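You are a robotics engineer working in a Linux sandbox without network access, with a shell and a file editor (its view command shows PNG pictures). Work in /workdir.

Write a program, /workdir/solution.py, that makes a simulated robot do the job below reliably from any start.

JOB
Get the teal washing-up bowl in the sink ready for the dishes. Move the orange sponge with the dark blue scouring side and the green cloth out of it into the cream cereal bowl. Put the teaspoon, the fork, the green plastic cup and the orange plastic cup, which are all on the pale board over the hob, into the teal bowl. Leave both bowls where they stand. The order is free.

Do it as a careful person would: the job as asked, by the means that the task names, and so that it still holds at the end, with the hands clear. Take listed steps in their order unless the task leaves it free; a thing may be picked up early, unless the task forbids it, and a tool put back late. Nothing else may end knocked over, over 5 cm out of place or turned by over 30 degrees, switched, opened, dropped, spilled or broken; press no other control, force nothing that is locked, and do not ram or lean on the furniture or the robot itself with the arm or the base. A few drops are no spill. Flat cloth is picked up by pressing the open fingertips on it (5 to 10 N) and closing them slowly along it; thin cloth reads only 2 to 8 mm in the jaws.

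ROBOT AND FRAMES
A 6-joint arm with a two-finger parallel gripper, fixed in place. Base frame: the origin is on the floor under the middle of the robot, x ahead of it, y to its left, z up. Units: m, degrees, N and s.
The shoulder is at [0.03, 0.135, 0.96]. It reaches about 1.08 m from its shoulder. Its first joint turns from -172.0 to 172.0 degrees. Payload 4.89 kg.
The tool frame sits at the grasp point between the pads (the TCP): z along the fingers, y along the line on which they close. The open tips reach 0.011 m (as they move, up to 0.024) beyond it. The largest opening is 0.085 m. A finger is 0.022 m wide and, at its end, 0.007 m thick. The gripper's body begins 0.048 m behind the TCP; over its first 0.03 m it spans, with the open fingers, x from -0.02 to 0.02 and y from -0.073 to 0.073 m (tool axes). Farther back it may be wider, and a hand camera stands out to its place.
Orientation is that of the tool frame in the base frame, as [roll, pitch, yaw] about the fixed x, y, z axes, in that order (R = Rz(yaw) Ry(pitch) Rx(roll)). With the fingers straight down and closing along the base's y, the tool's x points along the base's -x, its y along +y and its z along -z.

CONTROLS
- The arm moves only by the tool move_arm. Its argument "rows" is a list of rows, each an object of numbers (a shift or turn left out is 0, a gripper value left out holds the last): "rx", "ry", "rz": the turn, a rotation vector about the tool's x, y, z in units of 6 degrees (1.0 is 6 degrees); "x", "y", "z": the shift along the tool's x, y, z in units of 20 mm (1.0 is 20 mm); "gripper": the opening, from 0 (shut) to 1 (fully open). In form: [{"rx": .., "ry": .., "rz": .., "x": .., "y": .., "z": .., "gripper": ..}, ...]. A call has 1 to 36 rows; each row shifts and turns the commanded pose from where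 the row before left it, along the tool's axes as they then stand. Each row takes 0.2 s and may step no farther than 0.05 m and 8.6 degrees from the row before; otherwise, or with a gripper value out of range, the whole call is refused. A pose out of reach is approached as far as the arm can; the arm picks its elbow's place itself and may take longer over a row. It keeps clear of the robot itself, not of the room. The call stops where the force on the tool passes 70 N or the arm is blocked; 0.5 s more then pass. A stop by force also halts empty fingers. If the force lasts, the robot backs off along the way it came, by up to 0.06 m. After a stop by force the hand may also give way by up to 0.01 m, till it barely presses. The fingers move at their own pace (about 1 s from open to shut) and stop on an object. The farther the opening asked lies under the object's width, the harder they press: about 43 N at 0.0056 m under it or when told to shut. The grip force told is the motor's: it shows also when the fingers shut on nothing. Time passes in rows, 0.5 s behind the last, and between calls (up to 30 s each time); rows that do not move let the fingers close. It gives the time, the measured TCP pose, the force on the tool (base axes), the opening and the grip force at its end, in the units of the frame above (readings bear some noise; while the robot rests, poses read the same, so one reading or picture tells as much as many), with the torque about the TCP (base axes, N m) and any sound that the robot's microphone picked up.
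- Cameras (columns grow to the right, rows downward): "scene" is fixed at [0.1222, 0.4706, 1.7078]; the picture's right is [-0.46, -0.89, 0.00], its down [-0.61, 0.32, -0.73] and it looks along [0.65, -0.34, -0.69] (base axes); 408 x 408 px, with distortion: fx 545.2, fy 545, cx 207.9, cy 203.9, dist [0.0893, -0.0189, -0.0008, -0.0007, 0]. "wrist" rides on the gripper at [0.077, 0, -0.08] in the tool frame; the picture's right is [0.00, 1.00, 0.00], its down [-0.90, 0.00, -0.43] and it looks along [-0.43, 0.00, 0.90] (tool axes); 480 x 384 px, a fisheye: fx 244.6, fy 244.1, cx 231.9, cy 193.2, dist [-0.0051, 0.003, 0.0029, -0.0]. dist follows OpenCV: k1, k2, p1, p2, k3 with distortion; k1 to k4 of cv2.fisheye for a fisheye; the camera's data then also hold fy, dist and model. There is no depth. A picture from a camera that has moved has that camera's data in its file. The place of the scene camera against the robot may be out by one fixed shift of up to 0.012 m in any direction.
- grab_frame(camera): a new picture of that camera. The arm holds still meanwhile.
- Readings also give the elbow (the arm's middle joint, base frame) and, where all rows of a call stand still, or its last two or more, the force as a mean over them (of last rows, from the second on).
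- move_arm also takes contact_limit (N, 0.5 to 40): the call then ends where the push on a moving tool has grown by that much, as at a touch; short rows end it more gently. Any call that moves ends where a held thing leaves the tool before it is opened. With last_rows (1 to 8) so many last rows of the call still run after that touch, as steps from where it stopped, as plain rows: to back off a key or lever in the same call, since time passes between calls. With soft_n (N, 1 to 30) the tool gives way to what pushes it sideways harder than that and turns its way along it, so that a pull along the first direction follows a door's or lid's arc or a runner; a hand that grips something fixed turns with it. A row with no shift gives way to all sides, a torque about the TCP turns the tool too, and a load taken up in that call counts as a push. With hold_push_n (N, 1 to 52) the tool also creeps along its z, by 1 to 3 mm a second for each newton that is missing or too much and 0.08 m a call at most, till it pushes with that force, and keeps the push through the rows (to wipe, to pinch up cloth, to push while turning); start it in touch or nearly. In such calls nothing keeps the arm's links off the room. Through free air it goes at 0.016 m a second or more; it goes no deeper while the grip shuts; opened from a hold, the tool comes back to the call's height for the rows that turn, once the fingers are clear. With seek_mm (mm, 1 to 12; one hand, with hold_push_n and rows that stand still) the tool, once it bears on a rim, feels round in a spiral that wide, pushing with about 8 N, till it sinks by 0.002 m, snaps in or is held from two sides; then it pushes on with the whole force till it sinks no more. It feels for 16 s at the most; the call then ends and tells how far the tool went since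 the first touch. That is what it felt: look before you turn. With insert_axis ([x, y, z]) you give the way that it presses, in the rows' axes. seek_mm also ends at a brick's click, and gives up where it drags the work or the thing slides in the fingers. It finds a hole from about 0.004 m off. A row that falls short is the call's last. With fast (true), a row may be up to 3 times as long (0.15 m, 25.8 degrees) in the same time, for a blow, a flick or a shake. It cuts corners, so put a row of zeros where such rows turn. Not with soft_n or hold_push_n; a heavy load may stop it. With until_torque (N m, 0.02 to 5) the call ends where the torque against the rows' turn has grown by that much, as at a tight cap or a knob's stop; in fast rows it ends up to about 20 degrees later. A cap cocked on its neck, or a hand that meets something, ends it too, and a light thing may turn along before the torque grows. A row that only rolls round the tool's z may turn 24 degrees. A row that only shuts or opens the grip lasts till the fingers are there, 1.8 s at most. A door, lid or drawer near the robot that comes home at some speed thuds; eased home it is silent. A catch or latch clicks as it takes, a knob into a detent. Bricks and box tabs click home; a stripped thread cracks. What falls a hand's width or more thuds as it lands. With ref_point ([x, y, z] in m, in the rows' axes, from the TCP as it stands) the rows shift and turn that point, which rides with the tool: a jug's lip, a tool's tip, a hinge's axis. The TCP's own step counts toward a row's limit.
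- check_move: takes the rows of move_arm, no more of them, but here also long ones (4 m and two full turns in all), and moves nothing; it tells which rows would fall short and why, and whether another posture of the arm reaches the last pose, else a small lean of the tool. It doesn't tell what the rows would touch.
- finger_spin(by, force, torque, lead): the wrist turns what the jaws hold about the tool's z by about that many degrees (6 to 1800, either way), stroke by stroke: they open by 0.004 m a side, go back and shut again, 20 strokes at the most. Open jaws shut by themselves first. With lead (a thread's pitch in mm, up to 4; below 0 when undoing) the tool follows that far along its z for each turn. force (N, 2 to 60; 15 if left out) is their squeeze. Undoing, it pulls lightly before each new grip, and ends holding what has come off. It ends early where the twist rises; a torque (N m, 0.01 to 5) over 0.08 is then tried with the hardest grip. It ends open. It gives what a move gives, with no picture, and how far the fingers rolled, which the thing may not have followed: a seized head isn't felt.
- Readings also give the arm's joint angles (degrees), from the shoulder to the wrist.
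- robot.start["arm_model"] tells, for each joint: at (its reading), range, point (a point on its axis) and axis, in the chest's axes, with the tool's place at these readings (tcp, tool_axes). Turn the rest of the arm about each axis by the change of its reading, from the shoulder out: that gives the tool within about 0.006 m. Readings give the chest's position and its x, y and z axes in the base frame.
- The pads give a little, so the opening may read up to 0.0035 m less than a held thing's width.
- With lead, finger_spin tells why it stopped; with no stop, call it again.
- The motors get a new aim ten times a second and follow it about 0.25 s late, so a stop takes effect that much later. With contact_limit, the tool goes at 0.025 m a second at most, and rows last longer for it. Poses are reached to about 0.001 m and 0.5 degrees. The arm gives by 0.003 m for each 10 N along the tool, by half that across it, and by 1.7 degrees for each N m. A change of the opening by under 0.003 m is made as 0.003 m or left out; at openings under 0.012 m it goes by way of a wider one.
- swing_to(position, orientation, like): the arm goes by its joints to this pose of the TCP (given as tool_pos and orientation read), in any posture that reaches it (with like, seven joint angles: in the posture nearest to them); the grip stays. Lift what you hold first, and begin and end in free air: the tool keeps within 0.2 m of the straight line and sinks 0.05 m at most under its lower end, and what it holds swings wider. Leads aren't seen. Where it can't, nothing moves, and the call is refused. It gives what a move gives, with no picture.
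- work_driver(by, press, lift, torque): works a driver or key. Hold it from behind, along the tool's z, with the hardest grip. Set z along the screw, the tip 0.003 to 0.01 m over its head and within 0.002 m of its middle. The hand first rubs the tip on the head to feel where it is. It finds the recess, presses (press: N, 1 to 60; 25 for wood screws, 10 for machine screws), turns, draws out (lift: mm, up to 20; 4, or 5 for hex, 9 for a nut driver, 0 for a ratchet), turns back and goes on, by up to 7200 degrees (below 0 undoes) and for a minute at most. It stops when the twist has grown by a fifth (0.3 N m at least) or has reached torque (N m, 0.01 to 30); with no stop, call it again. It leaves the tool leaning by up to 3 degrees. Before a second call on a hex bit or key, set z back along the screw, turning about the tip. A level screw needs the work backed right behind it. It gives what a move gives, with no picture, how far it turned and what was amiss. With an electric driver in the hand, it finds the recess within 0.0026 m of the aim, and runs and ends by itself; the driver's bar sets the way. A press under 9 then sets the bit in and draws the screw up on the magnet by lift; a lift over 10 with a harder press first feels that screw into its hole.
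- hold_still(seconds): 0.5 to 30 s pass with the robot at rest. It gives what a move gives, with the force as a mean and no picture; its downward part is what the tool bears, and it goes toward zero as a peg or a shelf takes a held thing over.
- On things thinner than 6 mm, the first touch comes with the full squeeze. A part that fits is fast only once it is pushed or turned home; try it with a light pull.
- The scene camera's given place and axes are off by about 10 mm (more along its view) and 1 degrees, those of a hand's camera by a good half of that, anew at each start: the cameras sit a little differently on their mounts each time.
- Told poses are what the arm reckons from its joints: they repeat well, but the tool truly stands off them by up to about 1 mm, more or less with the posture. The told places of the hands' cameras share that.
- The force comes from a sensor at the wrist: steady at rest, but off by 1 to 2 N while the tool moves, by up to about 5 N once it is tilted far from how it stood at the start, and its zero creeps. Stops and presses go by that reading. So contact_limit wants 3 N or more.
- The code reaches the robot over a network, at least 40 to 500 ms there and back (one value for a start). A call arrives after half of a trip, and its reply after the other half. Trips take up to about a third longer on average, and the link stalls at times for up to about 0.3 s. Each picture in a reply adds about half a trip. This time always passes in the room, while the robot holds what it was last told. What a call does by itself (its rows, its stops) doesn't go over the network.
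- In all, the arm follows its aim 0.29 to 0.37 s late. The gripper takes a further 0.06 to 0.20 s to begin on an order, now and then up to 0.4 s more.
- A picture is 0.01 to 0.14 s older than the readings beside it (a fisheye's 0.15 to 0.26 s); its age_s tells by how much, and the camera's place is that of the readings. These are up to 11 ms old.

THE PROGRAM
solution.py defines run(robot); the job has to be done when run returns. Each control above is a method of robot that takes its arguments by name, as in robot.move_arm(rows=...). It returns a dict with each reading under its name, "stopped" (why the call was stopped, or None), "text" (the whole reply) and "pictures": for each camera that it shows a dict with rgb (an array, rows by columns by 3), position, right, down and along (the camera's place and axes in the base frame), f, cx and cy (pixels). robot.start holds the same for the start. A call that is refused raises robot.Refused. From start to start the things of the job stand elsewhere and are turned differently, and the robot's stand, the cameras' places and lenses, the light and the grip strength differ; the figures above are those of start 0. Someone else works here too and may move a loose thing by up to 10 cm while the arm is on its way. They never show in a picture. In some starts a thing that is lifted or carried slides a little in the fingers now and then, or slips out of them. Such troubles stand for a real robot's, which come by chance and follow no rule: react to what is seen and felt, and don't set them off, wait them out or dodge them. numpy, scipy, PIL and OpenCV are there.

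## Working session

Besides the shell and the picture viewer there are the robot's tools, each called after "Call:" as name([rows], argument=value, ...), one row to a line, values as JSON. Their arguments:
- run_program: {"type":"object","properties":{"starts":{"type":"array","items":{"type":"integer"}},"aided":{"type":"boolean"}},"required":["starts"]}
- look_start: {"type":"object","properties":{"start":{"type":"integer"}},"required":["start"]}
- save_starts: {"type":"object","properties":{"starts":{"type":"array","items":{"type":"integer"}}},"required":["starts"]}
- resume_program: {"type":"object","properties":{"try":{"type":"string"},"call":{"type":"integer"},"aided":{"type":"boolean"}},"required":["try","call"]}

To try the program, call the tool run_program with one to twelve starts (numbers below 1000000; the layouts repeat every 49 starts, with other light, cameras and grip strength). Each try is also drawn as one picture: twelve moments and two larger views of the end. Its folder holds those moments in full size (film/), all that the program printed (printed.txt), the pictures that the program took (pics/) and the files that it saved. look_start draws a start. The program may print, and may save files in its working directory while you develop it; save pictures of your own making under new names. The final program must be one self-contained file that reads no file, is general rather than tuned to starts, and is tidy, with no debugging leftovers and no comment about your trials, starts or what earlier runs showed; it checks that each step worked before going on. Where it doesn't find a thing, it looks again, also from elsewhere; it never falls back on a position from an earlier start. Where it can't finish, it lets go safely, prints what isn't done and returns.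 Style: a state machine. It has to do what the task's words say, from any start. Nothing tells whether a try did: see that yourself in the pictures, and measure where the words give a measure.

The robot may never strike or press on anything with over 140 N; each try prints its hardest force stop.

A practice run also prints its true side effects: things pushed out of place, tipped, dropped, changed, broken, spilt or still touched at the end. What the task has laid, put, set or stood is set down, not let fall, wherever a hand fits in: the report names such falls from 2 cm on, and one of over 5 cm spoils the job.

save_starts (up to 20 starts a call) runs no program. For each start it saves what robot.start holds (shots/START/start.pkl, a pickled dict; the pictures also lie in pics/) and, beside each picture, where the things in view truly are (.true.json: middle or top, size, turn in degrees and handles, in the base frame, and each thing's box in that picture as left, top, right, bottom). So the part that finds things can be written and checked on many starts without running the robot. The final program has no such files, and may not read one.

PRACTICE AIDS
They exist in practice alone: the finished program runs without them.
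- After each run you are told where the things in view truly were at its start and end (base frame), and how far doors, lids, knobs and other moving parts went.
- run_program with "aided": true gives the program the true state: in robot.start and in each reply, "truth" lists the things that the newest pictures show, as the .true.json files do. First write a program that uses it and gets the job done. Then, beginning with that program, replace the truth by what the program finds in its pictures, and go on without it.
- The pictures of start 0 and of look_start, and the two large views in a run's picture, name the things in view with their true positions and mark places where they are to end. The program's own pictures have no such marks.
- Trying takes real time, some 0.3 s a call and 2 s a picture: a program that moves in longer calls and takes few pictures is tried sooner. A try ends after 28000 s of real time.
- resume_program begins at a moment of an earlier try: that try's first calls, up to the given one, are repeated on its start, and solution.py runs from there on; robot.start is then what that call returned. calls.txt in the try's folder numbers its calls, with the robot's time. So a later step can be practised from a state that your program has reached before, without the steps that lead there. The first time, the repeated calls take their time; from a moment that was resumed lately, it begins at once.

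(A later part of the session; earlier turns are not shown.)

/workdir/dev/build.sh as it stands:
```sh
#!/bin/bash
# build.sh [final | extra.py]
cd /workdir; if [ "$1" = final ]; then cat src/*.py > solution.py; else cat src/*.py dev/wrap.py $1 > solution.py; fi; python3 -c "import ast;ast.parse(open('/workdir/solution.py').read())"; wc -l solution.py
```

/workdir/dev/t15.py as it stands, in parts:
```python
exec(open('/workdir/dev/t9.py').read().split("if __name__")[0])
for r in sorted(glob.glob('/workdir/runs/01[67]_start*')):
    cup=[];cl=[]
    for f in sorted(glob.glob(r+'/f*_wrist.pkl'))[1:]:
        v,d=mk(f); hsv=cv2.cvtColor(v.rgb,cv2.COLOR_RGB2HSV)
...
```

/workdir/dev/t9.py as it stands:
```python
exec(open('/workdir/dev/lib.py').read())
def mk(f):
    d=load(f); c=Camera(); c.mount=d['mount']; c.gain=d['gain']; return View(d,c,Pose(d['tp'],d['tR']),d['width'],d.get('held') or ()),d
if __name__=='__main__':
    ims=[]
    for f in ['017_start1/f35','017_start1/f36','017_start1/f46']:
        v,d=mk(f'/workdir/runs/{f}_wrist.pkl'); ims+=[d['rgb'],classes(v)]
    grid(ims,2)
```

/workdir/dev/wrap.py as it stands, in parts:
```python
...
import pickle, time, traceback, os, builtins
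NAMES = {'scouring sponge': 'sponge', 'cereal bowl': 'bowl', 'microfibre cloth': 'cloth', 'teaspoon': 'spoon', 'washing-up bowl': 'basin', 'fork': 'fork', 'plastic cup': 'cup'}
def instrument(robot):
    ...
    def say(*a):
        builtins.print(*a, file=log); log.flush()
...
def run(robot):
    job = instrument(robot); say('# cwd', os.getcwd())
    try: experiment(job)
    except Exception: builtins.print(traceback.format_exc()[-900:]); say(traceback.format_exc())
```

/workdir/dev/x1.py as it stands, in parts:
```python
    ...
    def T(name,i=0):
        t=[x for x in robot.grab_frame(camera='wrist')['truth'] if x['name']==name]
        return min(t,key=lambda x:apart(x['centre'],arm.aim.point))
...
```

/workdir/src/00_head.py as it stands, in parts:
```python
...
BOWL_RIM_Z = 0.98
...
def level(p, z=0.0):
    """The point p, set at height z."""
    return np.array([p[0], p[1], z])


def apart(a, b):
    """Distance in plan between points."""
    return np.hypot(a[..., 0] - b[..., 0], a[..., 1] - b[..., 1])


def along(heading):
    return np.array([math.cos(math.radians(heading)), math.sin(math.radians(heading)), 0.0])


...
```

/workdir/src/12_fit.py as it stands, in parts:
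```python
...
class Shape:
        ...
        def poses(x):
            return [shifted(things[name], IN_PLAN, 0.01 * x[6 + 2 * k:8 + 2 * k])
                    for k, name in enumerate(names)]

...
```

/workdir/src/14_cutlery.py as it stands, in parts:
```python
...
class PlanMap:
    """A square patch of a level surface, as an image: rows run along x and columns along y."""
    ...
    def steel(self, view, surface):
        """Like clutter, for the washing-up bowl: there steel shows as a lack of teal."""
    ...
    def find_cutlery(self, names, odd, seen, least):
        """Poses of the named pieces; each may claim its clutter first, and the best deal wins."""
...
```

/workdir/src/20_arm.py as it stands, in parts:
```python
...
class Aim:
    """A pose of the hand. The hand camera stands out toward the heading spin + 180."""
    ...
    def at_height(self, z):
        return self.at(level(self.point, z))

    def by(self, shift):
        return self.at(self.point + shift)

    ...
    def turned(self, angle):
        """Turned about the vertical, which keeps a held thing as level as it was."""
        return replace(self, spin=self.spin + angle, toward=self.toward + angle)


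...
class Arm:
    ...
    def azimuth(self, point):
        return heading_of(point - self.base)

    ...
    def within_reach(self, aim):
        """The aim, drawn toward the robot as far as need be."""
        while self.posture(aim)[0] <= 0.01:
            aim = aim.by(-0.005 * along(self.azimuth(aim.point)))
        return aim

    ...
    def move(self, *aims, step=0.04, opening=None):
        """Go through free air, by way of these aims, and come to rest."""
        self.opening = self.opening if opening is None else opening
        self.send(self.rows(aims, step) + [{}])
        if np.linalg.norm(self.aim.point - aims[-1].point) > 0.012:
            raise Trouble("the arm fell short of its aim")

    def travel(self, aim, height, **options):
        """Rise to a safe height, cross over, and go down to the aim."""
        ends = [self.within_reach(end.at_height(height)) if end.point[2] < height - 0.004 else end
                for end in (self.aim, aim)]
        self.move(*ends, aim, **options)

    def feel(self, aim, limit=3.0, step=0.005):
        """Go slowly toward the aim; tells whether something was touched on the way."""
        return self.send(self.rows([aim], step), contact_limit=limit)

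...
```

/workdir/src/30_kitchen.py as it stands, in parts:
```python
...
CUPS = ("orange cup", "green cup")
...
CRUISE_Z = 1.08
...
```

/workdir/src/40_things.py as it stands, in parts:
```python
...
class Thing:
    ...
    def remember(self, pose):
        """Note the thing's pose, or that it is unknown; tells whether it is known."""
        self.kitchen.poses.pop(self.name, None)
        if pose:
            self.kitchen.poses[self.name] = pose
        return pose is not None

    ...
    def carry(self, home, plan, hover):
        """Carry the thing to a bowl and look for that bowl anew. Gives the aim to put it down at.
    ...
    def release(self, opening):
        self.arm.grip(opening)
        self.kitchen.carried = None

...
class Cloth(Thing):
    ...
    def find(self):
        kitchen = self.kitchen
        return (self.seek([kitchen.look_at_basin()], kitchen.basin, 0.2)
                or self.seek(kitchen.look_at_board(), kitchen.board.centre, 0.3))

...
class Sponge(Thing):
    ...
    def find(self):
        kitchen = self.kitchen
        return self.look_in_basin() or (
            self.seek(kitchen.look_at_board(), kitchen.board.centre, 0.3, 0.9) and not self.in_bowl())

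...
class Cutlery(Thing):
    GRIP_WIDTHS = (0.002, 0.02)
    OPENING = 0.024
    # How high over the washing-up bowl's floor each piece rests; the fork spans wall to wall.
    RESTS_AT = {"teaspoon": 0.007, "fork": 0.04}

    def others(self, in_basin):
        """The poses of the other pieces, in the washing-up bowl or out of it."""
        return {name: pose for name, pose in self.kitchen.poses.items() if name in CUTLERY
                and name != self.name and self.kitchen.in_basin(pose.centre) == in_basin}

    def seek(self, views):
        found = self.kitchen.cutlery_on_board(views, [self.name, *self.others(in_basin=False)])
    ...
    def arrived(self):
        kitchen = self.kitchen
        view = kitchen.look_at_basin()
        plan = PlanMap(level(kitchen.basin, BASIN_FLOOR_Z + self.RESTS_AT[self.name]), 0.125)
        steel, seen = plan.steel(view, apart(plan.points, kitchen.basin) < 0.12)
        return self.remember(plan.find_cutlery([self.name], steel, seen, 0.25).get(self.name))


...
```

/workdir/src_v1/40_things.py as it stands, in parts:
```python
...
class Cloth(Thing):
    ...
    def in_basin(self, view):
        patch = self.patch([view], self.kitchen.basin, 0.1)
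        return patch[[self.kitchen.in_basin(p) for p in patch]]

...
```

```bash
cd /workdir && cat > dev/t17.py <<'E'
exec(open('/workdir/dev/t9.py').read().split("if __name__")[0])
RESTS={"teaspoon":0.007,"fork":0.04}
for r in sorted(glob.glob('/workdir/runs/01[67]_start*')):
    o=[]
    for f in sorted(glob.glob(r+'/f*_wrist.pkl'))[14:]:
        v,d=mk(f); T={t['name']:t for t in d['truth']}
        if 'washing-up bowl' not in T or d['width']<.08: continue
        W=level(T['washing-up bowl']['centre'])
        if apart(d['tp'],W)>.08 or abs(d['tp'][2]-1.08)>.005: continue
        ins=''.join(t['name'][0] for t in d['truth'] if t['name'] in('fork','teaspoon','plastic cup') and t['centre'][2]<.87)
        sc=[]
        for n in RESTS:
            plan=PlanMap(level(W,.774+RESTS[n]),.125); st,seen=plan.steel(v,apart(plan.points,W)<.12); sc.append(plan.find(n,st,seen)[0])
        o.append(f'{ins}: {sc[0]:.2f} {sc[1]:.2f}')
    print(r[14:],*o,sep=' | ')
E
python3 dev/t17.py
```

```text
016_start0 | t: 0.66 0.30 | tf: 0.59 0.55 | tfp: 0.57 0.52 | tfpp: 0.42 0.34
017_start1 | t: 0.61 0.26 | tf: 0.58 0.51 | tfp: 0.55 0.46 | tfpp: 0.44 0.38
017_start10 | t: 0.50 0.18 | tf: 0.59 0.56 | tfp: 0.57 0.55 | tfpp: 0.51 0.48
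017_start12 | t: 0.60 0.26 | tf: 0.64 0.66 | tfp: 0.58 0.59 | tfpp: 0.49 0.53
017_start2 | t: 0.56 0.25 | tf: 0.59 0.57 | tfp: 0.57 0.56 | tfpp: 0.52 0.48
017_start3 | t: 0.62 0.26 | tf: 0.64 0.55 | tfp: 0.62 0.55 | tfpp: 0.55 0.49
017_start5 | t: 0.61 0.26 | tf: 0.65 0.60 | tfp: 0.66 0.57 | tfpp: 0.56 0.49
017_start7 | t: 0.64 0.30 | tf: 0.57 0.53 | tfp: 0.56 0.51 | tfpp: 0.52 0.49
017_start8 | t: 0.64 0.28 | tf: 0.59 0.61 | tfp: 0.60 0.61 | tfpp: 0.48 0.46
```

```bash
cd /workdir && python3 - <<'E'
def sub(f,a,b,n=1):
    s=open(f).read(); assert a in s,(f,a); open(f,'w').write(s.replace(a,b,n))
sub('src/40_things.py','''        return self.remember(plan.find_cutlery([self.name], steel, seen, 0.25).get(self.name))''','''        cups = sum(kitchen.in_basin(kitchen.poses[cup].centre) for cup in CUPS if cup in kitchen.poses)
        found = plan.find_cutlery([self.name], steel, seen, 0.36 - 0.06 * cups)
        return self.remember(found.get(self.name))''')
E
cat > dev/x2.py <<'E'


def experiment(job):
    V = int(abs(job.robot.start['tool_pos'][0]) * 1e4 + 0.5) % 4
    try: V = int(os.getcwd().split('start')[-1]) % 4
    except Exception: pass
    say('# variant', V)
    def place(self):
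        arm, spin = self.arm, self.arm.azimuth(self.kitchen.bowl) - 160
        aim = self.carry("bowl", lambda bowl: Aim(level(bowl, 1.05), spin), lambda aim: aim.by(0.09 * along(spin)).at_height(self.CARRY_Z))
        above = Aim(level(aim.point, self.CARRY_Z - 0.02), spin, 10, spin + 160)
        arm.move(arm.within_reach(above), step=0.02)
        low = aim.turned(190 if V == 2 else 60).at_height(BOWL_RIM_Z + 0.005)
        if V == 3: low = low.by([0, -0.018, 0])
        if V == 2: arm.move(aim, aim.turned(20).at_height(1.01), low.at_height(0.98), step=0.008)
        else: arm.move(aim, low, step=0.008)
        arm.feel(low.at_height(0.945), 15 if V == 1 else 6)
        self.release(0.055 if V == 1 else 0.026)
        arm.move(low.at_height(1.07), step=0.02)
    Cloth.place = place
    if V == 3:
        Sponge.SHORT = 0.012
        def press(self):
            arm, bowl = self.arm, self.kitchen.bowl
            aim = Aim(level(bowl, 1.06) + [0, 0.022, 0], arm.azimuth(bowl) + 80)
            arm.travel(aim, 1.07, opening=0.033); arm.move(aim.at_height(1.035)); arm.feel(aim.at_height(0.97), 10); arm.move(aim.at_height(CRUISE_Z), step=0.02)
        Sponge.press = press
    job.run()
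E
dev/build.sh dev/x2.py
```

```text
1529 solution.py
```

Call:
run_program(starts=[71,59,63,104,66,81,89,50], aided=true)

```text
start 71: the program ran to its end; ended at 335 s after 151 calls; force stops 0; side effects: none; picture: runs/019_start71/film.png
truly, at the start (base frame, m): scouring sponge middle [0.895, -0.229, 0.819]; cereal bowl middle [0.761, 0.157, 0.946], turned -81.0 degrees; microfibre cloth middle [0.874, -0.138, 0.792], its own corners [[0.818, -0.074, 0.842], [0.789, -0.21, 0.805], [0.925, -0.146, 0.812], [0.947, -0.11, 0.824]], 41% lying open; teaspoon middle [0.652, 0.336, 0.919], turned 9.0 degrees; washing-up bowl middle [0.866, -0.16, 0.824], turned -87.0 degrees; fork middle [0.901, 0.417, 0.923], turned 172.0 degrees; plastic cup middle [0.931, 0.123, 0.962], turned -170.0 degrees; plastic cup middle [0.878, 0.329, 0.962], turned -100.0 degrees
truly, at the end (base frame, m): scouring sponge middle [0.757, 0.172, 0.988]; cereal bowl middle [0.761, 0.158, 0.946], turned -82.0 degrees; microfibre cloth middle [0.768, 0.154, 0.952], its own corners [[0.734, 0.162, 0.923], [0.761, 0.095, 0.965], [0.8, 0.142, 0.933], [0.773, 0.18, 0.922]], 19% lying open; teaspoon middle [0.864, -0.157, 0.781], turned -80.0 degrees; washing-up bowl middle [0.865, -0.158, 0.824], turned -87.0 degrees; fork middle [0.865, -0.16, 0.817], turned 101.0 degrees; plastic cup middle [0.818, -0.158, 0.824], turned 173.0 degrees; plastic cup middle [0.912, -0.146, 0.824], turned -133.0 degrees; hob cover board middle [0.787, 0.279, 0.906], turned -93.0 degrees
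truly, parts that move: flame guard turns from 0 (shut) to 94 (open) degrees: 94 at the start, 94 to 94 on the way, 94 at the end; front ring knob turns from 0 (shut) to 150 (open) degrees: 0 at the start, 0 to 0 on the way, 0 at the end; rear ring knob turns from 0 (shut) to 150 (open) degrees: 0 at the start, 0 to 0 on the way, 0 at the end; folding leaf turns from 0 (shut) to 165 (open) degrees: -0 at the start, -0 to -0 on the way, -0 at the end; large ring knob turns from 0 (shut) to 150 (open) degrees: 0 at the start, 0 to 0 on the way, 0 at the end; sink plug's pull ring turns from 0 (shut) to 180 (open) degrees: -0 at the start, -0 to -0 on the way, -0 at the end; worktop lid turns from 0 (shut) to 97 (open) degrees: 97 at the start, 97 to 97 on the way, 97 at the end; tap spout turns from 0 (shut) to 90 (open) degrees: 0 at the start, 0 to 0 on the way, 0 at the end
The job is done.

start 59: the program ran to its end; ended at 343 s after 145 calls; force stops 0; side effects: none; picture: runs/019_start59/film.png
truly, at the start (base frame, m): scouring sponge middle [0.845, -0.229, 0.819]; cereal bowl middle [0.709, 0.16, 0.946], turned 11.0 degrees; microfibre cloth middle [0.824, -0.138, 0.792], its own corners [[0.768, -0.074, 0.842], [0.739, -0.21, 0.805], [0.875, -0.146, 0.812], [0.897, -0.11, 0.824]], 41% lying open; teaspoon middle [0.787, 0.359, 0.919], turned -90.0 degrees; washing-up bowl middle [0.816, -0.161, 0.824], turned -87.0 degrees; fork middle [0.642, 0.388, 0.923], turned -6.0 degrees; plastic cup middle [0.86, 0.18, 0.962], turned -90.0 degrees; plastic cup middle [0.859, 0.393, 0.962], turned -1.0 degrees
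truly, at the end (base frame, m): scouring sponge middle [0.706, 0.18, 0.987]; cereal bowl middle [0.709, 0.168, 0.946], turned 10.0 degrees; microfibre cloth middle [0.709, 0.162, 0.95], its own corners [[0.693, 0.167, 0.923], [0.67, 0.139, 0.941], [0.755, 0.175, 0.941], [0.727, 0.155, 0.922]], 17% lying open; teaspoon middle [0.815, -0.16, 0.781], turned -81.0 degrees; washing-up bowl middle [0.815, -0.159, 0.824], turned -87.0 degrees; fork middle [0.815, -0.161, 0.817], turned -80.0 degrees; plastic cup middle [0.768, -0.16, 0.824], turned -110.0 degrees; plastic cup middle [0.866, -0.16, 0.824], turned -33.0 degrees
truly, parts that move: flame guard turns from 0 (shut) to 94 (open) degrees: 94 at the start, 94 to 94 on the way, 94 at the end; rear ring knob turns from 0 (shut) to 150 (open) degrees: 0 at the start, 0 to 0 on the way, 0 at the end; front ring knob turns from 0 (shut) to 150 (open) degrees: 0 at the start, 0 to 0 on the way, 0 at the end; folding leaf turns from 0 (shut) to 165 (open) degrees: -0 at the start, -0 to -0 on the way, -0 at the end; sink plug's pull ring turns from 0 (shut) to 180 (open) degrees: -0 at the start, -0 to -0 on the way, -0 at the end; worktop lid turns from 0 (shut) to 97 (open) degrees: 97 at the start, 97 to 97 on the way, 97 at the end; tap spout turns from 0 (shut) to 90 (open) degrees: 0 at the start, 0 to 0 on the way, 0 at the end; hot tap turns from 0 (shut) to 120 (open) degrees: 0 at the start, 0 to 0 on the way, 0 at the end
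The job is done.

start 63: the program ran to its end; ended at 589 s after 272 calls; force stops 0; side effects: none; picture: runs/019_start63/film.png
truly, at the start (base frame, m): scouring sponge middle [0.945, -0.179, 0.819]; cereal bowl middle [0.799, 0.206, 0.946], turned -92.0 degrees; microfibre cloth middle [0.924, -0.088, 0.792], its own corners [[0.868, -0.024, 0.842], [0.839, -0.16, 0.805], [0.975, -0.096, 0.812], [0.997, -0.06, 0.824]], 41% lying open; teaspoon middle [0.965, 0.302, 0.919], turned 176.0 degrees; washing-up bowl middle [0.916, -0.111, 0.824], turned -87.0 degrees; fork middle [0.722, 0.353, 0.923], turned -156.0 degrees; plastic cup middle [0.99, 0.211, 0.962], turned -176.0 degrees; plastic cup middle [0.914, 0.449, 0.962], turned -104.0 degrees
truly, at the end (base frame, m): scouring sponge middle [0.795, 0.221, 0.982]; cereal bowl middle [0.801, 0.214, 0.946], turned -90.0 degrees; microfibre cloth middle [0.802, 0.209, 0.948], its own corners [[0.778, 0.201, 0.923], [0.774, 0.141, 1.004], [0.845, 0.183, 0.976], [0.823, 0.215, 0.924]], 22% lying open; teaspoon middle [0.913, -0.091, 0.809], turned 100.0 degrees; washing-up bowl middle [0.912, -0.106, 0.824], turned -89.0 degrees; fork middle [0.912, -0.096, 0.806], turned 99.0 degrees; plastic cup middle [0.865, -0.107, 0.824], turned 164.0 degrees; plastic cup middle [0.954, -0.106, 0.824], turned -139.0 degrees; hob cover board middle [0.837, 0.329, 0.906], turned -93.0 degrees
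truly, parts that move: flame guard turns from 0 (shut) to 94 (open) degrees: 94 at the start, 94 to 94 on the way, 94 at the end; front ring knob turns from 0 (shut) to 150 (open) degrees: 0 at the start, 0 to 0 on the way, 0 at the end; folding leaf turns from 0 (shut) to 165 (open) degrees: -0 at the start, -0 to -0 on the way, -0 at the end; sink plug's pull ring turns from 0 (shut) to 180 (open) degrees: -0 at the start, -0 to -0 on the way, -0 at the end; worktop lid turns from 0 (shut) to 97 (open) degrees: 97 at the start, 97 to 97 on the way, 97 at the end; tap spout turns from 0 (shut) to 90 (open) degrees: 0 at the start, 0 to 0 on the way, 0 at the end; hot tap turns from 0 (shut) to 120 (open) degrees: 0 at the start, 0 to 0 on the way, 0 at the end; cold tap turns from 0 (shut) to 120 (open) degrees: 0 at the start, 0 to 0 on the way, 0 at the end
GRASP: the teaspoon is no longer where it was
GRASP: the teaspoon is no longer where it was
GRASP: the teaspoon is no longer where it was
GRASP: the teaspoon is no longer where it was
GRASP: the teaspoon is no longer where it was
GRASP: the teaspoon is no longer where it was
VERIFY: the fork is not seen in its bowl
VERIFY: the fork is not seen in its bowl
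VERIFY: the fork is not seen in its bowl
VERIFY: the fork is not seen in its bowl
VERIFY: the fork is not seen in its bowl
VERIFY: the fork is not seen in its bowl
The job is done.

start 104: the program ran to its end; ended at 323 s after 147 calls; force stops 0; side effects: none; picture: runs/019_start104/film.png
truly, at the start (base frame, m): scouring sponge middle [0.945, -0.279, 0.819]; cereal bowl middle [0.805, 0.127, 0.946], turned -11.0 degrees; microfibre cloth middle [0.924, -0.188, 0.792], its own corners [[0.868, -0.124, 0.842], [0.839, -0.26, 0.805], [0.975, -0.196, 0.812], [0.997, -0.16, 0.824]], 41% lying open; teaspoon middle [0.899, 0.339, 0.919], turned 87.0 degrees; washing-up bowl middle [0.916, -0.211, 0.824], turned -87.0 degrees; fork middle [0.763, 0.377, 0.923], turned -160.0 degrees; plastic cup middle [0.954, 0.098, 0.962], turned -4.0 degrees; plastic cup middle [0.988, 0.285, 0.962], turned -98.0 degrees
truly, at the end (base frame, m): scouring sponge middle [0.798, 0.128, 0.986]; cereal bowl middle [0.806, 0.13, 0.946], turned -11.0 degrees; microfibre cloth middle [0.809, 0.13, 0.948], its own corners [[0.79, 0.145, 0.924], [0.761, 0.098, 0.949], [0.819, 0.102, 0.922], [0.817, 0.126, 0.922]], 18% lying open; teaspoon middle [0.916, -0.21, 0.781], turned 101.0 degrees; washing-up bowl middle [0.916, -0.211, 0.824], turned -87.0 degrees; fork middle [0.915, -0.209, 0.817], turned 101.0 degrees; plastic cup middle [0.87, -0.211, 0.824], turned -24.0 degrees; plastic cup middle [0.966, -0.211, 0.824], turned -129.0 degrees; hob cover board middle [0.837, 0.229, 0.906], turned -93.0 degrees
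truly, parts that move: flame guard turns from 0 (shut) to 94 (open) degrees: 94 at the start, 94 to 94 on the way, 94 at the end; rear ring knob turns from 0 (shut) to 150 (open) degrees: 0 at the start, 0 to 0 on the way, 0 at the end; front ring knob turns from 0 (shut) to 150 (open) degrees: 0 at the start, 0 to 0 on the way, 0 at the end; large ring knob turns from 0 (shut) to 150 (open) degrees: 0 at the start, 0 to 0 on the way, 0 at the end; folding leaf turns from 0 (shut) to 165 (open) degrees: -0 at the start, -0 to -0 on the way, -0 at the end; sink plug's pull ring turns from 0 (shut) to 180 (open) degrees: -0 at the start, -0 to -0 on the way, -0 at the end; worktop lid turns from 0 (shut) to 97 (open) degrees: 97 at the start, 97 to 97 on the way, 97 at the end; tap spout turns from 0 (shut) to 90 (open) degrees: 0 at the start, 0 to 0 on the way, 0 at the end
The job is done.

start 66: the program ran to its end; ended at 397 s after 198 calls; force stops 0; side effects: none; picture: runs/019_start66/film.png
truly, at the start (base frame, m): scouring sponge middle [0.945, -0.179, 0.819]; cereal bowl middle [0.801, 0.22, 0.946], turned 157.0 degrees; microfibre cloth middle [0.924, -0.088, 0.792], its own corners [[0.868, -0.024, 0.842], [0.839, -0.16, 0.805], [0.975, -0.096, 0.812], [0.997, -0.06, 0.824]], 41% lying open; teaspoon middle [0.732, 0.391, 0.919], turned 168.0 degrees; washing-up bowl middle [0.916, -0.11, 0.824], turned -87.0 degrees; fork middle [0.829, 0.479, 0.923], turned -18.0 degrees; plastic cup middle [0.98, 0.223, 0.962], turned 138.0 degrees; plastic cup middle [0.98, 0.369, 0.962], turned -54.0 degrees
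truly, at the end (base frame, m): scouring sponge middle [0.804, 0.233, 0.984]; cereal bowl middle [0.802, 0.228, 0.946], turned 157.0 degrees; microfibre cloth middle [0.801, 0.237, 0.949], its own corners [[0.782, 0.215, 0.922], [0.843, 0.226, 0.932], [0.819, 0.269, 0.934], [0.786, 0.248, 0.923]], 20% lying open; teaspoon middle [0.915, -0.114, 0.781], turned -81.0 degrees; washing-up bowl middle [0.916, -0.11, 0.824], turned -87.0 degrees; fork middle [0.914, -0.111, 0.818], turned 101.0 degrees; plastic cup middle [0.868, -0.11, 0.824], turned 118.0 degrees; plastic cup middle [0.966, -0.111, 0.824], turned -83.0 degrees
truly, parts that move: flame guard turns from 0 (shut) to 94 (open) degrees: 94 at the start, 94 to 94 on the way, 94 at the end; front ring knob turns from 0 (shut) to 150 (open) degrees: 0 at the start, 0 to 0 on the way, 0 at the end; large ring knob turns from 0 (shut) to 150 (open) degrees: 0 at the start, 0 to 0 on the way, 0 at the end; folding leaf turns from 0 (shut) to 165 (open) degrees: -0 at the start, -0 to -0 on the way, -0 at the end; sink plug's pull ring turns from 0 (shut) to 180 (open) degrees: -0 at the start, -0 to -0 on the way, -0 at the end; worktop lid turns from 0 (shut) to 97 (open) degrees: 97 at the start, 97 to 97 on the way, 97 at the end; tap spout turns from 0 (shut) to 90 (open) degrees: 0 at the start, 0 to 0 on the way, 0 at the end; hot tap turns from 0 (shut) to 120 (open) degrees: 0 at the start, 0 to 0 on the way, 0 at the end
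VERIFY: the cloth is not seen in its bowl
VERIFY: the cloth is not seen in its bowl
VERIFY: the cloth is not seen in its bowl
Not done, not seen in its bowl: cloth.

start 81: the program ran to its end; ended at 363 s after 149 calls; force stops 0; side effects: none; picture: runs/019_start81/film.png
truly, at the start (base frame, m): scouring sponge middle [0.845, -0.279, 0.819]; cereal bowl middle [0.69, 0.13, 0.946], turned -90.0 degrees; microfibre cloth middle [0.824, -0.188, 0.792], its own corners [[0.768, -0.124, 0.842], [0.739, -0.26, 0.805], [0.875, -0.196, 0.812], [0.897, -0.16, 0.824]], 41% lying open; teaspoon middle [0.635, 0.248, 0.919], turned -5.0 degrees; washing-up bowl middle [0.816, -0.21, 0.824], turned -87.0 degrees; fork middle [0.739, 0.378, 0.923], turned 6.0 degrees; plastic cup middle [0.877, 0.137, 0.962], turned -83.0 degrees; plastic cup middle [0.803, 0.295, 0.962], turned 23.0 degrees
truly, at the end (base frame, m): scouring sponge middle [0.689, 0.136, 0.985]; cereal bowl middle [0.691, 0.134, 0.946], turned -89.0 degrees; microfibre cloth middle [0.692, 0.136, 0.948], its own corners [[0.671, 0.142, 0.925], [0.678, 0.081, 0.947], [0.726, 0.112, 0.936], [0.703, 0.141, 0.922]], 20% lying open; teaspoon middle [0.811, -0.211, 0.781], turned 99.0 degrees; washing-up bowl middle [0.817, -0.215, 0.824], turned -87.0 degrees; fork middle [0.818, -0.213, 0.817], turned 100.0 degrees; plastic cup middle [0.769, -0.215, 0.824], turned -109.0 degrees; plastic cup middle [0.865, -0.201, 0.824], turned -15.0 degrees; hob cover board middle [0.737, 0.229, 0.906], turned -93.0 degrees
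truly, parts that move: flame guard turns from 0 (shut) to 94 (open) degrees: 94 at the start, 94 to 94 on the way, 94 at the end; rear ring knob turns from 0 (shut) to 150 (open) degrees: 0 at the start, 0 to 0 on the way, 0 at the end; front ring knob turns from 0 (shut) to 150 (open) degrees: 0 at the start, 0 to 0 on the way, 0 at the end; large ring knob turns from 0 (shut) to 150 (open) degrees: 0 at the start, 0 to 0 on the way, 0 at the end; folding leaf turns from 0 (shut) to 165 (open) degrees: -0 at the start, -0 to -0 on the way, -0 at the end; sink plug's pull ring turns from 0 (shut) to 180 (open) degrees: -0 at the start, -0 to -0 on the way, -0 at the end; worktop lid turns from 0 (shut) to 97 (open) degrees: 97 at the start, 97 to 97 on the way, 97 at the end; tap spout turns from 0 (shut) to 90 (open) degrees: 0 at the start, 0 to 0 on the way, 0 at the end
The job is done.

start 89: the program ran to its end; ended at 372 s after 161 calls; force stops 0; side effects: none; picture: runs/019_start89/film.png
truly, at the start (base frame, m): scouring sponge middle [0.845, -0.179, 0.819]; cereal bowl middle [0.665, 0.223, 0.946], turned -103.0 degrees; microfibre cloth middle [0.824, -0.088, 0.792], its own corners [[0.768, -0.024, 0.842], [0.739, -0.16, 0.805], [0.875, -0.096, 0.812], [0.897, -0.06, 0.824]], 41% lying open; teaspoon middle [0.663, 0.359, 0.919], turned -3.0 degrees; washing-up bowl middle [0.816, -0.11, 0.824], turned -87.0 degrees; fork middle [0.691, 0.501, 0.923], turned 0.0 degrees; plastic cup middle [0.836, 0.24, 0.962], turned -151.0 degrees; plastic cup middle [0.842, 0.356, 0.962], turned 137.0 degrees; hob cover board middle [0.737, 0.329, 0.906], turned -93.0 degrees
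truly, at the end (base frame, m): scouring sponge middle [0.655, 0.223, 0.977]; cereal bowl middle [0.667, 0.228, 0.946], turned -103.0 degrees; microfibre cloth middle [0.676, 0.232, 0.949], its own corners [[0.658, 0.221, 0.923], [0.637, 0.188, 0.939], [0.719, 0.214, 0.944], [0.674, 0.233, 0.922]], 22% lying open; teaspoon middle [0.817, -0.111, 0.781], turned 100.0 degrees; washing-up bowl middle [0.815, -0.108, 0.824], turned -87.0 degrees; fork middle [0.815, -0.109, 0.818], turned -80.0 degrees; plastic cup middle [0.766, -0.107, 0.824], turned -176.0 degrees; plastic cup middle [0.863, -0.107, 0.824], turned 77.0 degrees
truly, parts that move: flame guard turns from 0 (shut) to 94 (open) degrees: 94 at the start, 94 to 94 on the way, 94 at the end; rear ring knob turns from 0 (shut) to 150 (open) degrees: 0 at the start, 0 to 0 on the way, 0 at the end; front ring knob turns from 0 (shut) to 150 (open) degrees: 0 at the start, 0 to 0 on the way, 0 at the end; large ring knob turns from 0 (shut) to 150 (open) degrees: 0 at the start, 0 to 0 on the way, 0 at the end; folding leaf turns from 0 (shut) to 165 (open) degrees: -0 at the start, -0 to -0 on the way, -0 at the end; sink plug's pull ring turns from 0 (shut) to 180 (open) degrees: -0 at the start, -0 to -0 on the way, -0 at the end; worktop lid turns from 0 (shut) to 97 (open) degrees: 97 at the start, 97 to 97 on the way, 97 at the end; tap spout turns from 0 (shut) to 90 (open) degrees: 0 at the start, 0 to 0 on the way, 0 at the end
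GRASP: the fork is not in the hand
The job is done.

start 50: the program ran to its end; ended at 355 s after 146 calls; force stops 0; side effects: none; picture: runs/019_start50/film.png
truly, at the start (base frame, m): scouring sponge middle [0.895, -0.229, 0.819]; cereal bowl middle [0.74, 0.18, 0.946], turned -90.0 degrees; microfibre cloth middle [0.874, -0.138, 0.792], its own corners [[0.818, -0.074, 0.842], [0.789, -0.21, 0.805], [0.925, -0.146, 0.812], [0.947, -0.11, 0.824]], 41% lying open; teaspoon middle [0.711, 0.33, 0.919], turned 9.0 degrees; washing-up bowl middle [0.866, -0.161, 0.824], turned -87.0 degrees; fork middle [0.722, 0.408, 0.923], turned -165.0 degrees; plastic cup middle [0.866, 0.163, 0.962], turned 96.0 degrees; plastic cup middle [0.876, 0.383, 0.962], turned -174.0 degrees
truly, at the end (base frame, m): scouring sponge middle [0.747, 0.191, 0.984]; cereal bowl middle [0.74, 0.183, 0.946], turned -91.0 degrees; microfibre cloth middle [0.739, 0.188, 0.948], its own corners [[0.784, 0.146, 0.95], [0.793, 0.136, 0.991], [0.77, 0.212, 0.964], [0.772, 0.19, 0.922]], 19% lying open; teaspoon middle [0.866, -0.159, 0.781], turned -80.0 degrees; washing-up bowl middle [0.866, -0.162, 0.824], turned -87.0 degrees; fork middle [0.866, -0.16, 0.817], turned 101.0 degrees; plastic cup middle [0.819, -0.162, 0.824], turned 74.0 degrees; plastic cup middle [0.913, -0.15, 0.824], turned 151.0 degrees
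truly, parts that move: flame guard turns from 0 (shut) to 94 (open) degrees: 94 at the start, 94 to 94 on the way, 94 at the end; rear ring knob turns from 0 (shut) to 150 (open) degrees: 0 at the start, 0 to 0 on the way, 0 at the end; front ring knob turns from 0 (shut) to 150 (open) degrees: 0 at the start, 0 to 0 on the way, 0 at the end; large ring knob turns from 0 (shut) to 150 (open) degrees: 0 at the start, 0 to 0 on the way, 0 at the end; folding leaf turns from 0 (shut) to 165 (open) degrees: -0 at the start, -0 to -0 on the way, -0 at the end; sink plug's pull ring turns from 0 (shut) to 180 (open) degrees: -0 at the start, -0 to -0 on the way, -0 at the end; tap spout turns from 0 (shut) to 90 (open) degrees: 0 at the start, 0 to 0 on the way, 0 at the end; hot tap turns from 0 (shut) to 120 (open) degrees: 0 at the start, 0 to 0 on the way, 0 at the end
The job is done.
```

```bash
cd /workdir && ls && ls dev src && wc -l src/* && cat dev/build.sh && cat dev/x2.py
```

```text
dev
pics
runs
shots
solution.py
src
src_v1
start0
viz
dev:
base.py
build.sh
cal.pkl
cam.py
col.py
e1.py
e10.py
e2.py
e3.py
e4.py
e5.py
e6.py
e7.py
e8.py
e9.py
geo.py
geo2.py
kin.py
lg.sh
lib.py
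mk.sh
mont.py
off4.npy
scan.py
show.py
stats.py
t1.py
t10.py
t11.py
t12.py
t13.py
t14.py
t15.py
t16.py
t17.py
t2.py
t3.py
t4.py
t5.py
t6.py
t7.py
t8.py
t9.py
tri.py
wrap.py
x1.py
x2.py
zoom.py

src:
00_head.py
10_view.py
12_fit.py
14_cutlery.py
16_soft.py
20_arm.py
30_kitchen.py
40_things.py
50_job.py
  107 src/00_head.py
  129 src/10_view.py
  141 src/12_fit.py
  105 src/14_cutlery.py
   35 src/16_soft.py
  161 src/20_arm.py
  151 src/30_kitchen.py
  471 src/40_things.py
  159 src/50_job.py
 1459 total
#!/bin/bash
# build.sh [final | extra.py]
cd /workdir; if [ "$1" = final ]; then cat src/*.py > solution.py; else cat src/*.py dev/wrap.py $1 > solution.py; fi; python3 -c "import ast;ast.parse(open('/workdir/solution.py').read())"; wc -l solution.py


def experiment(job):
    V = int(abs(job.robot.start['tool_pos'][0]) * 1e4 + 0.5) % 4
    try: V = int(os.getcwd().split('start')[-1]) % 4
    except Exception: pass
    say('# variant', V)
    def place(self):
        arm, spin = self.arm, self.arm.azimuth(self.kitchen.bowl) - 160
        aim = self.carry("bowl", lambda bowl: Aim(level(bowl, 1.05), spin), lambda aim: aim.by(0.09 * along(spin)).at_height(self.CARRY_Z))
        above = Aim(level(aim.point, self.CARRY_Z - 0.02), spin, 10, spin + 160)
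        arm.move(arm.within_reach(above), step=0.02)
        low = aim.turned(190 if V == 2 else 60).at_height(BOWL_RIM_Z + 0.005)
        if V == 3: low = low.by([0, -0.018, 0])
        if V == 2: arm.move(aim, aim.turned(20).at_height(1.01), low.at_height(0.98), step=0.008)
        else: arm.move(aim, low, step=0.008)
        arm.feel(low.at_height(0.945), 15 if V == 1 else 6)
        self.release(0.055 if V == 1 else 0.026)
        arm.move(low.at_height(1.07), step=0.02)
    Cloth.place = place
    if V == 3:
        Sponge.SHORT = 0.012
        def press(self):
            arm, bowl = self.arm, self.kitchen.bowl
            aim = Aim(level(bowl, 1.06) + [0, 0.022, 0], arm.azimuth(bowl) + 80)
            arm.travel(aim, 1.07, opening=0.033); arm.move(aim.at_height(1.035)); arm.feel(aim.at_height(0.97), 10); arm.move(aim.at_height(CRUISE_Z), step=0.02)
        Sponge.press = press
    job.run()
```

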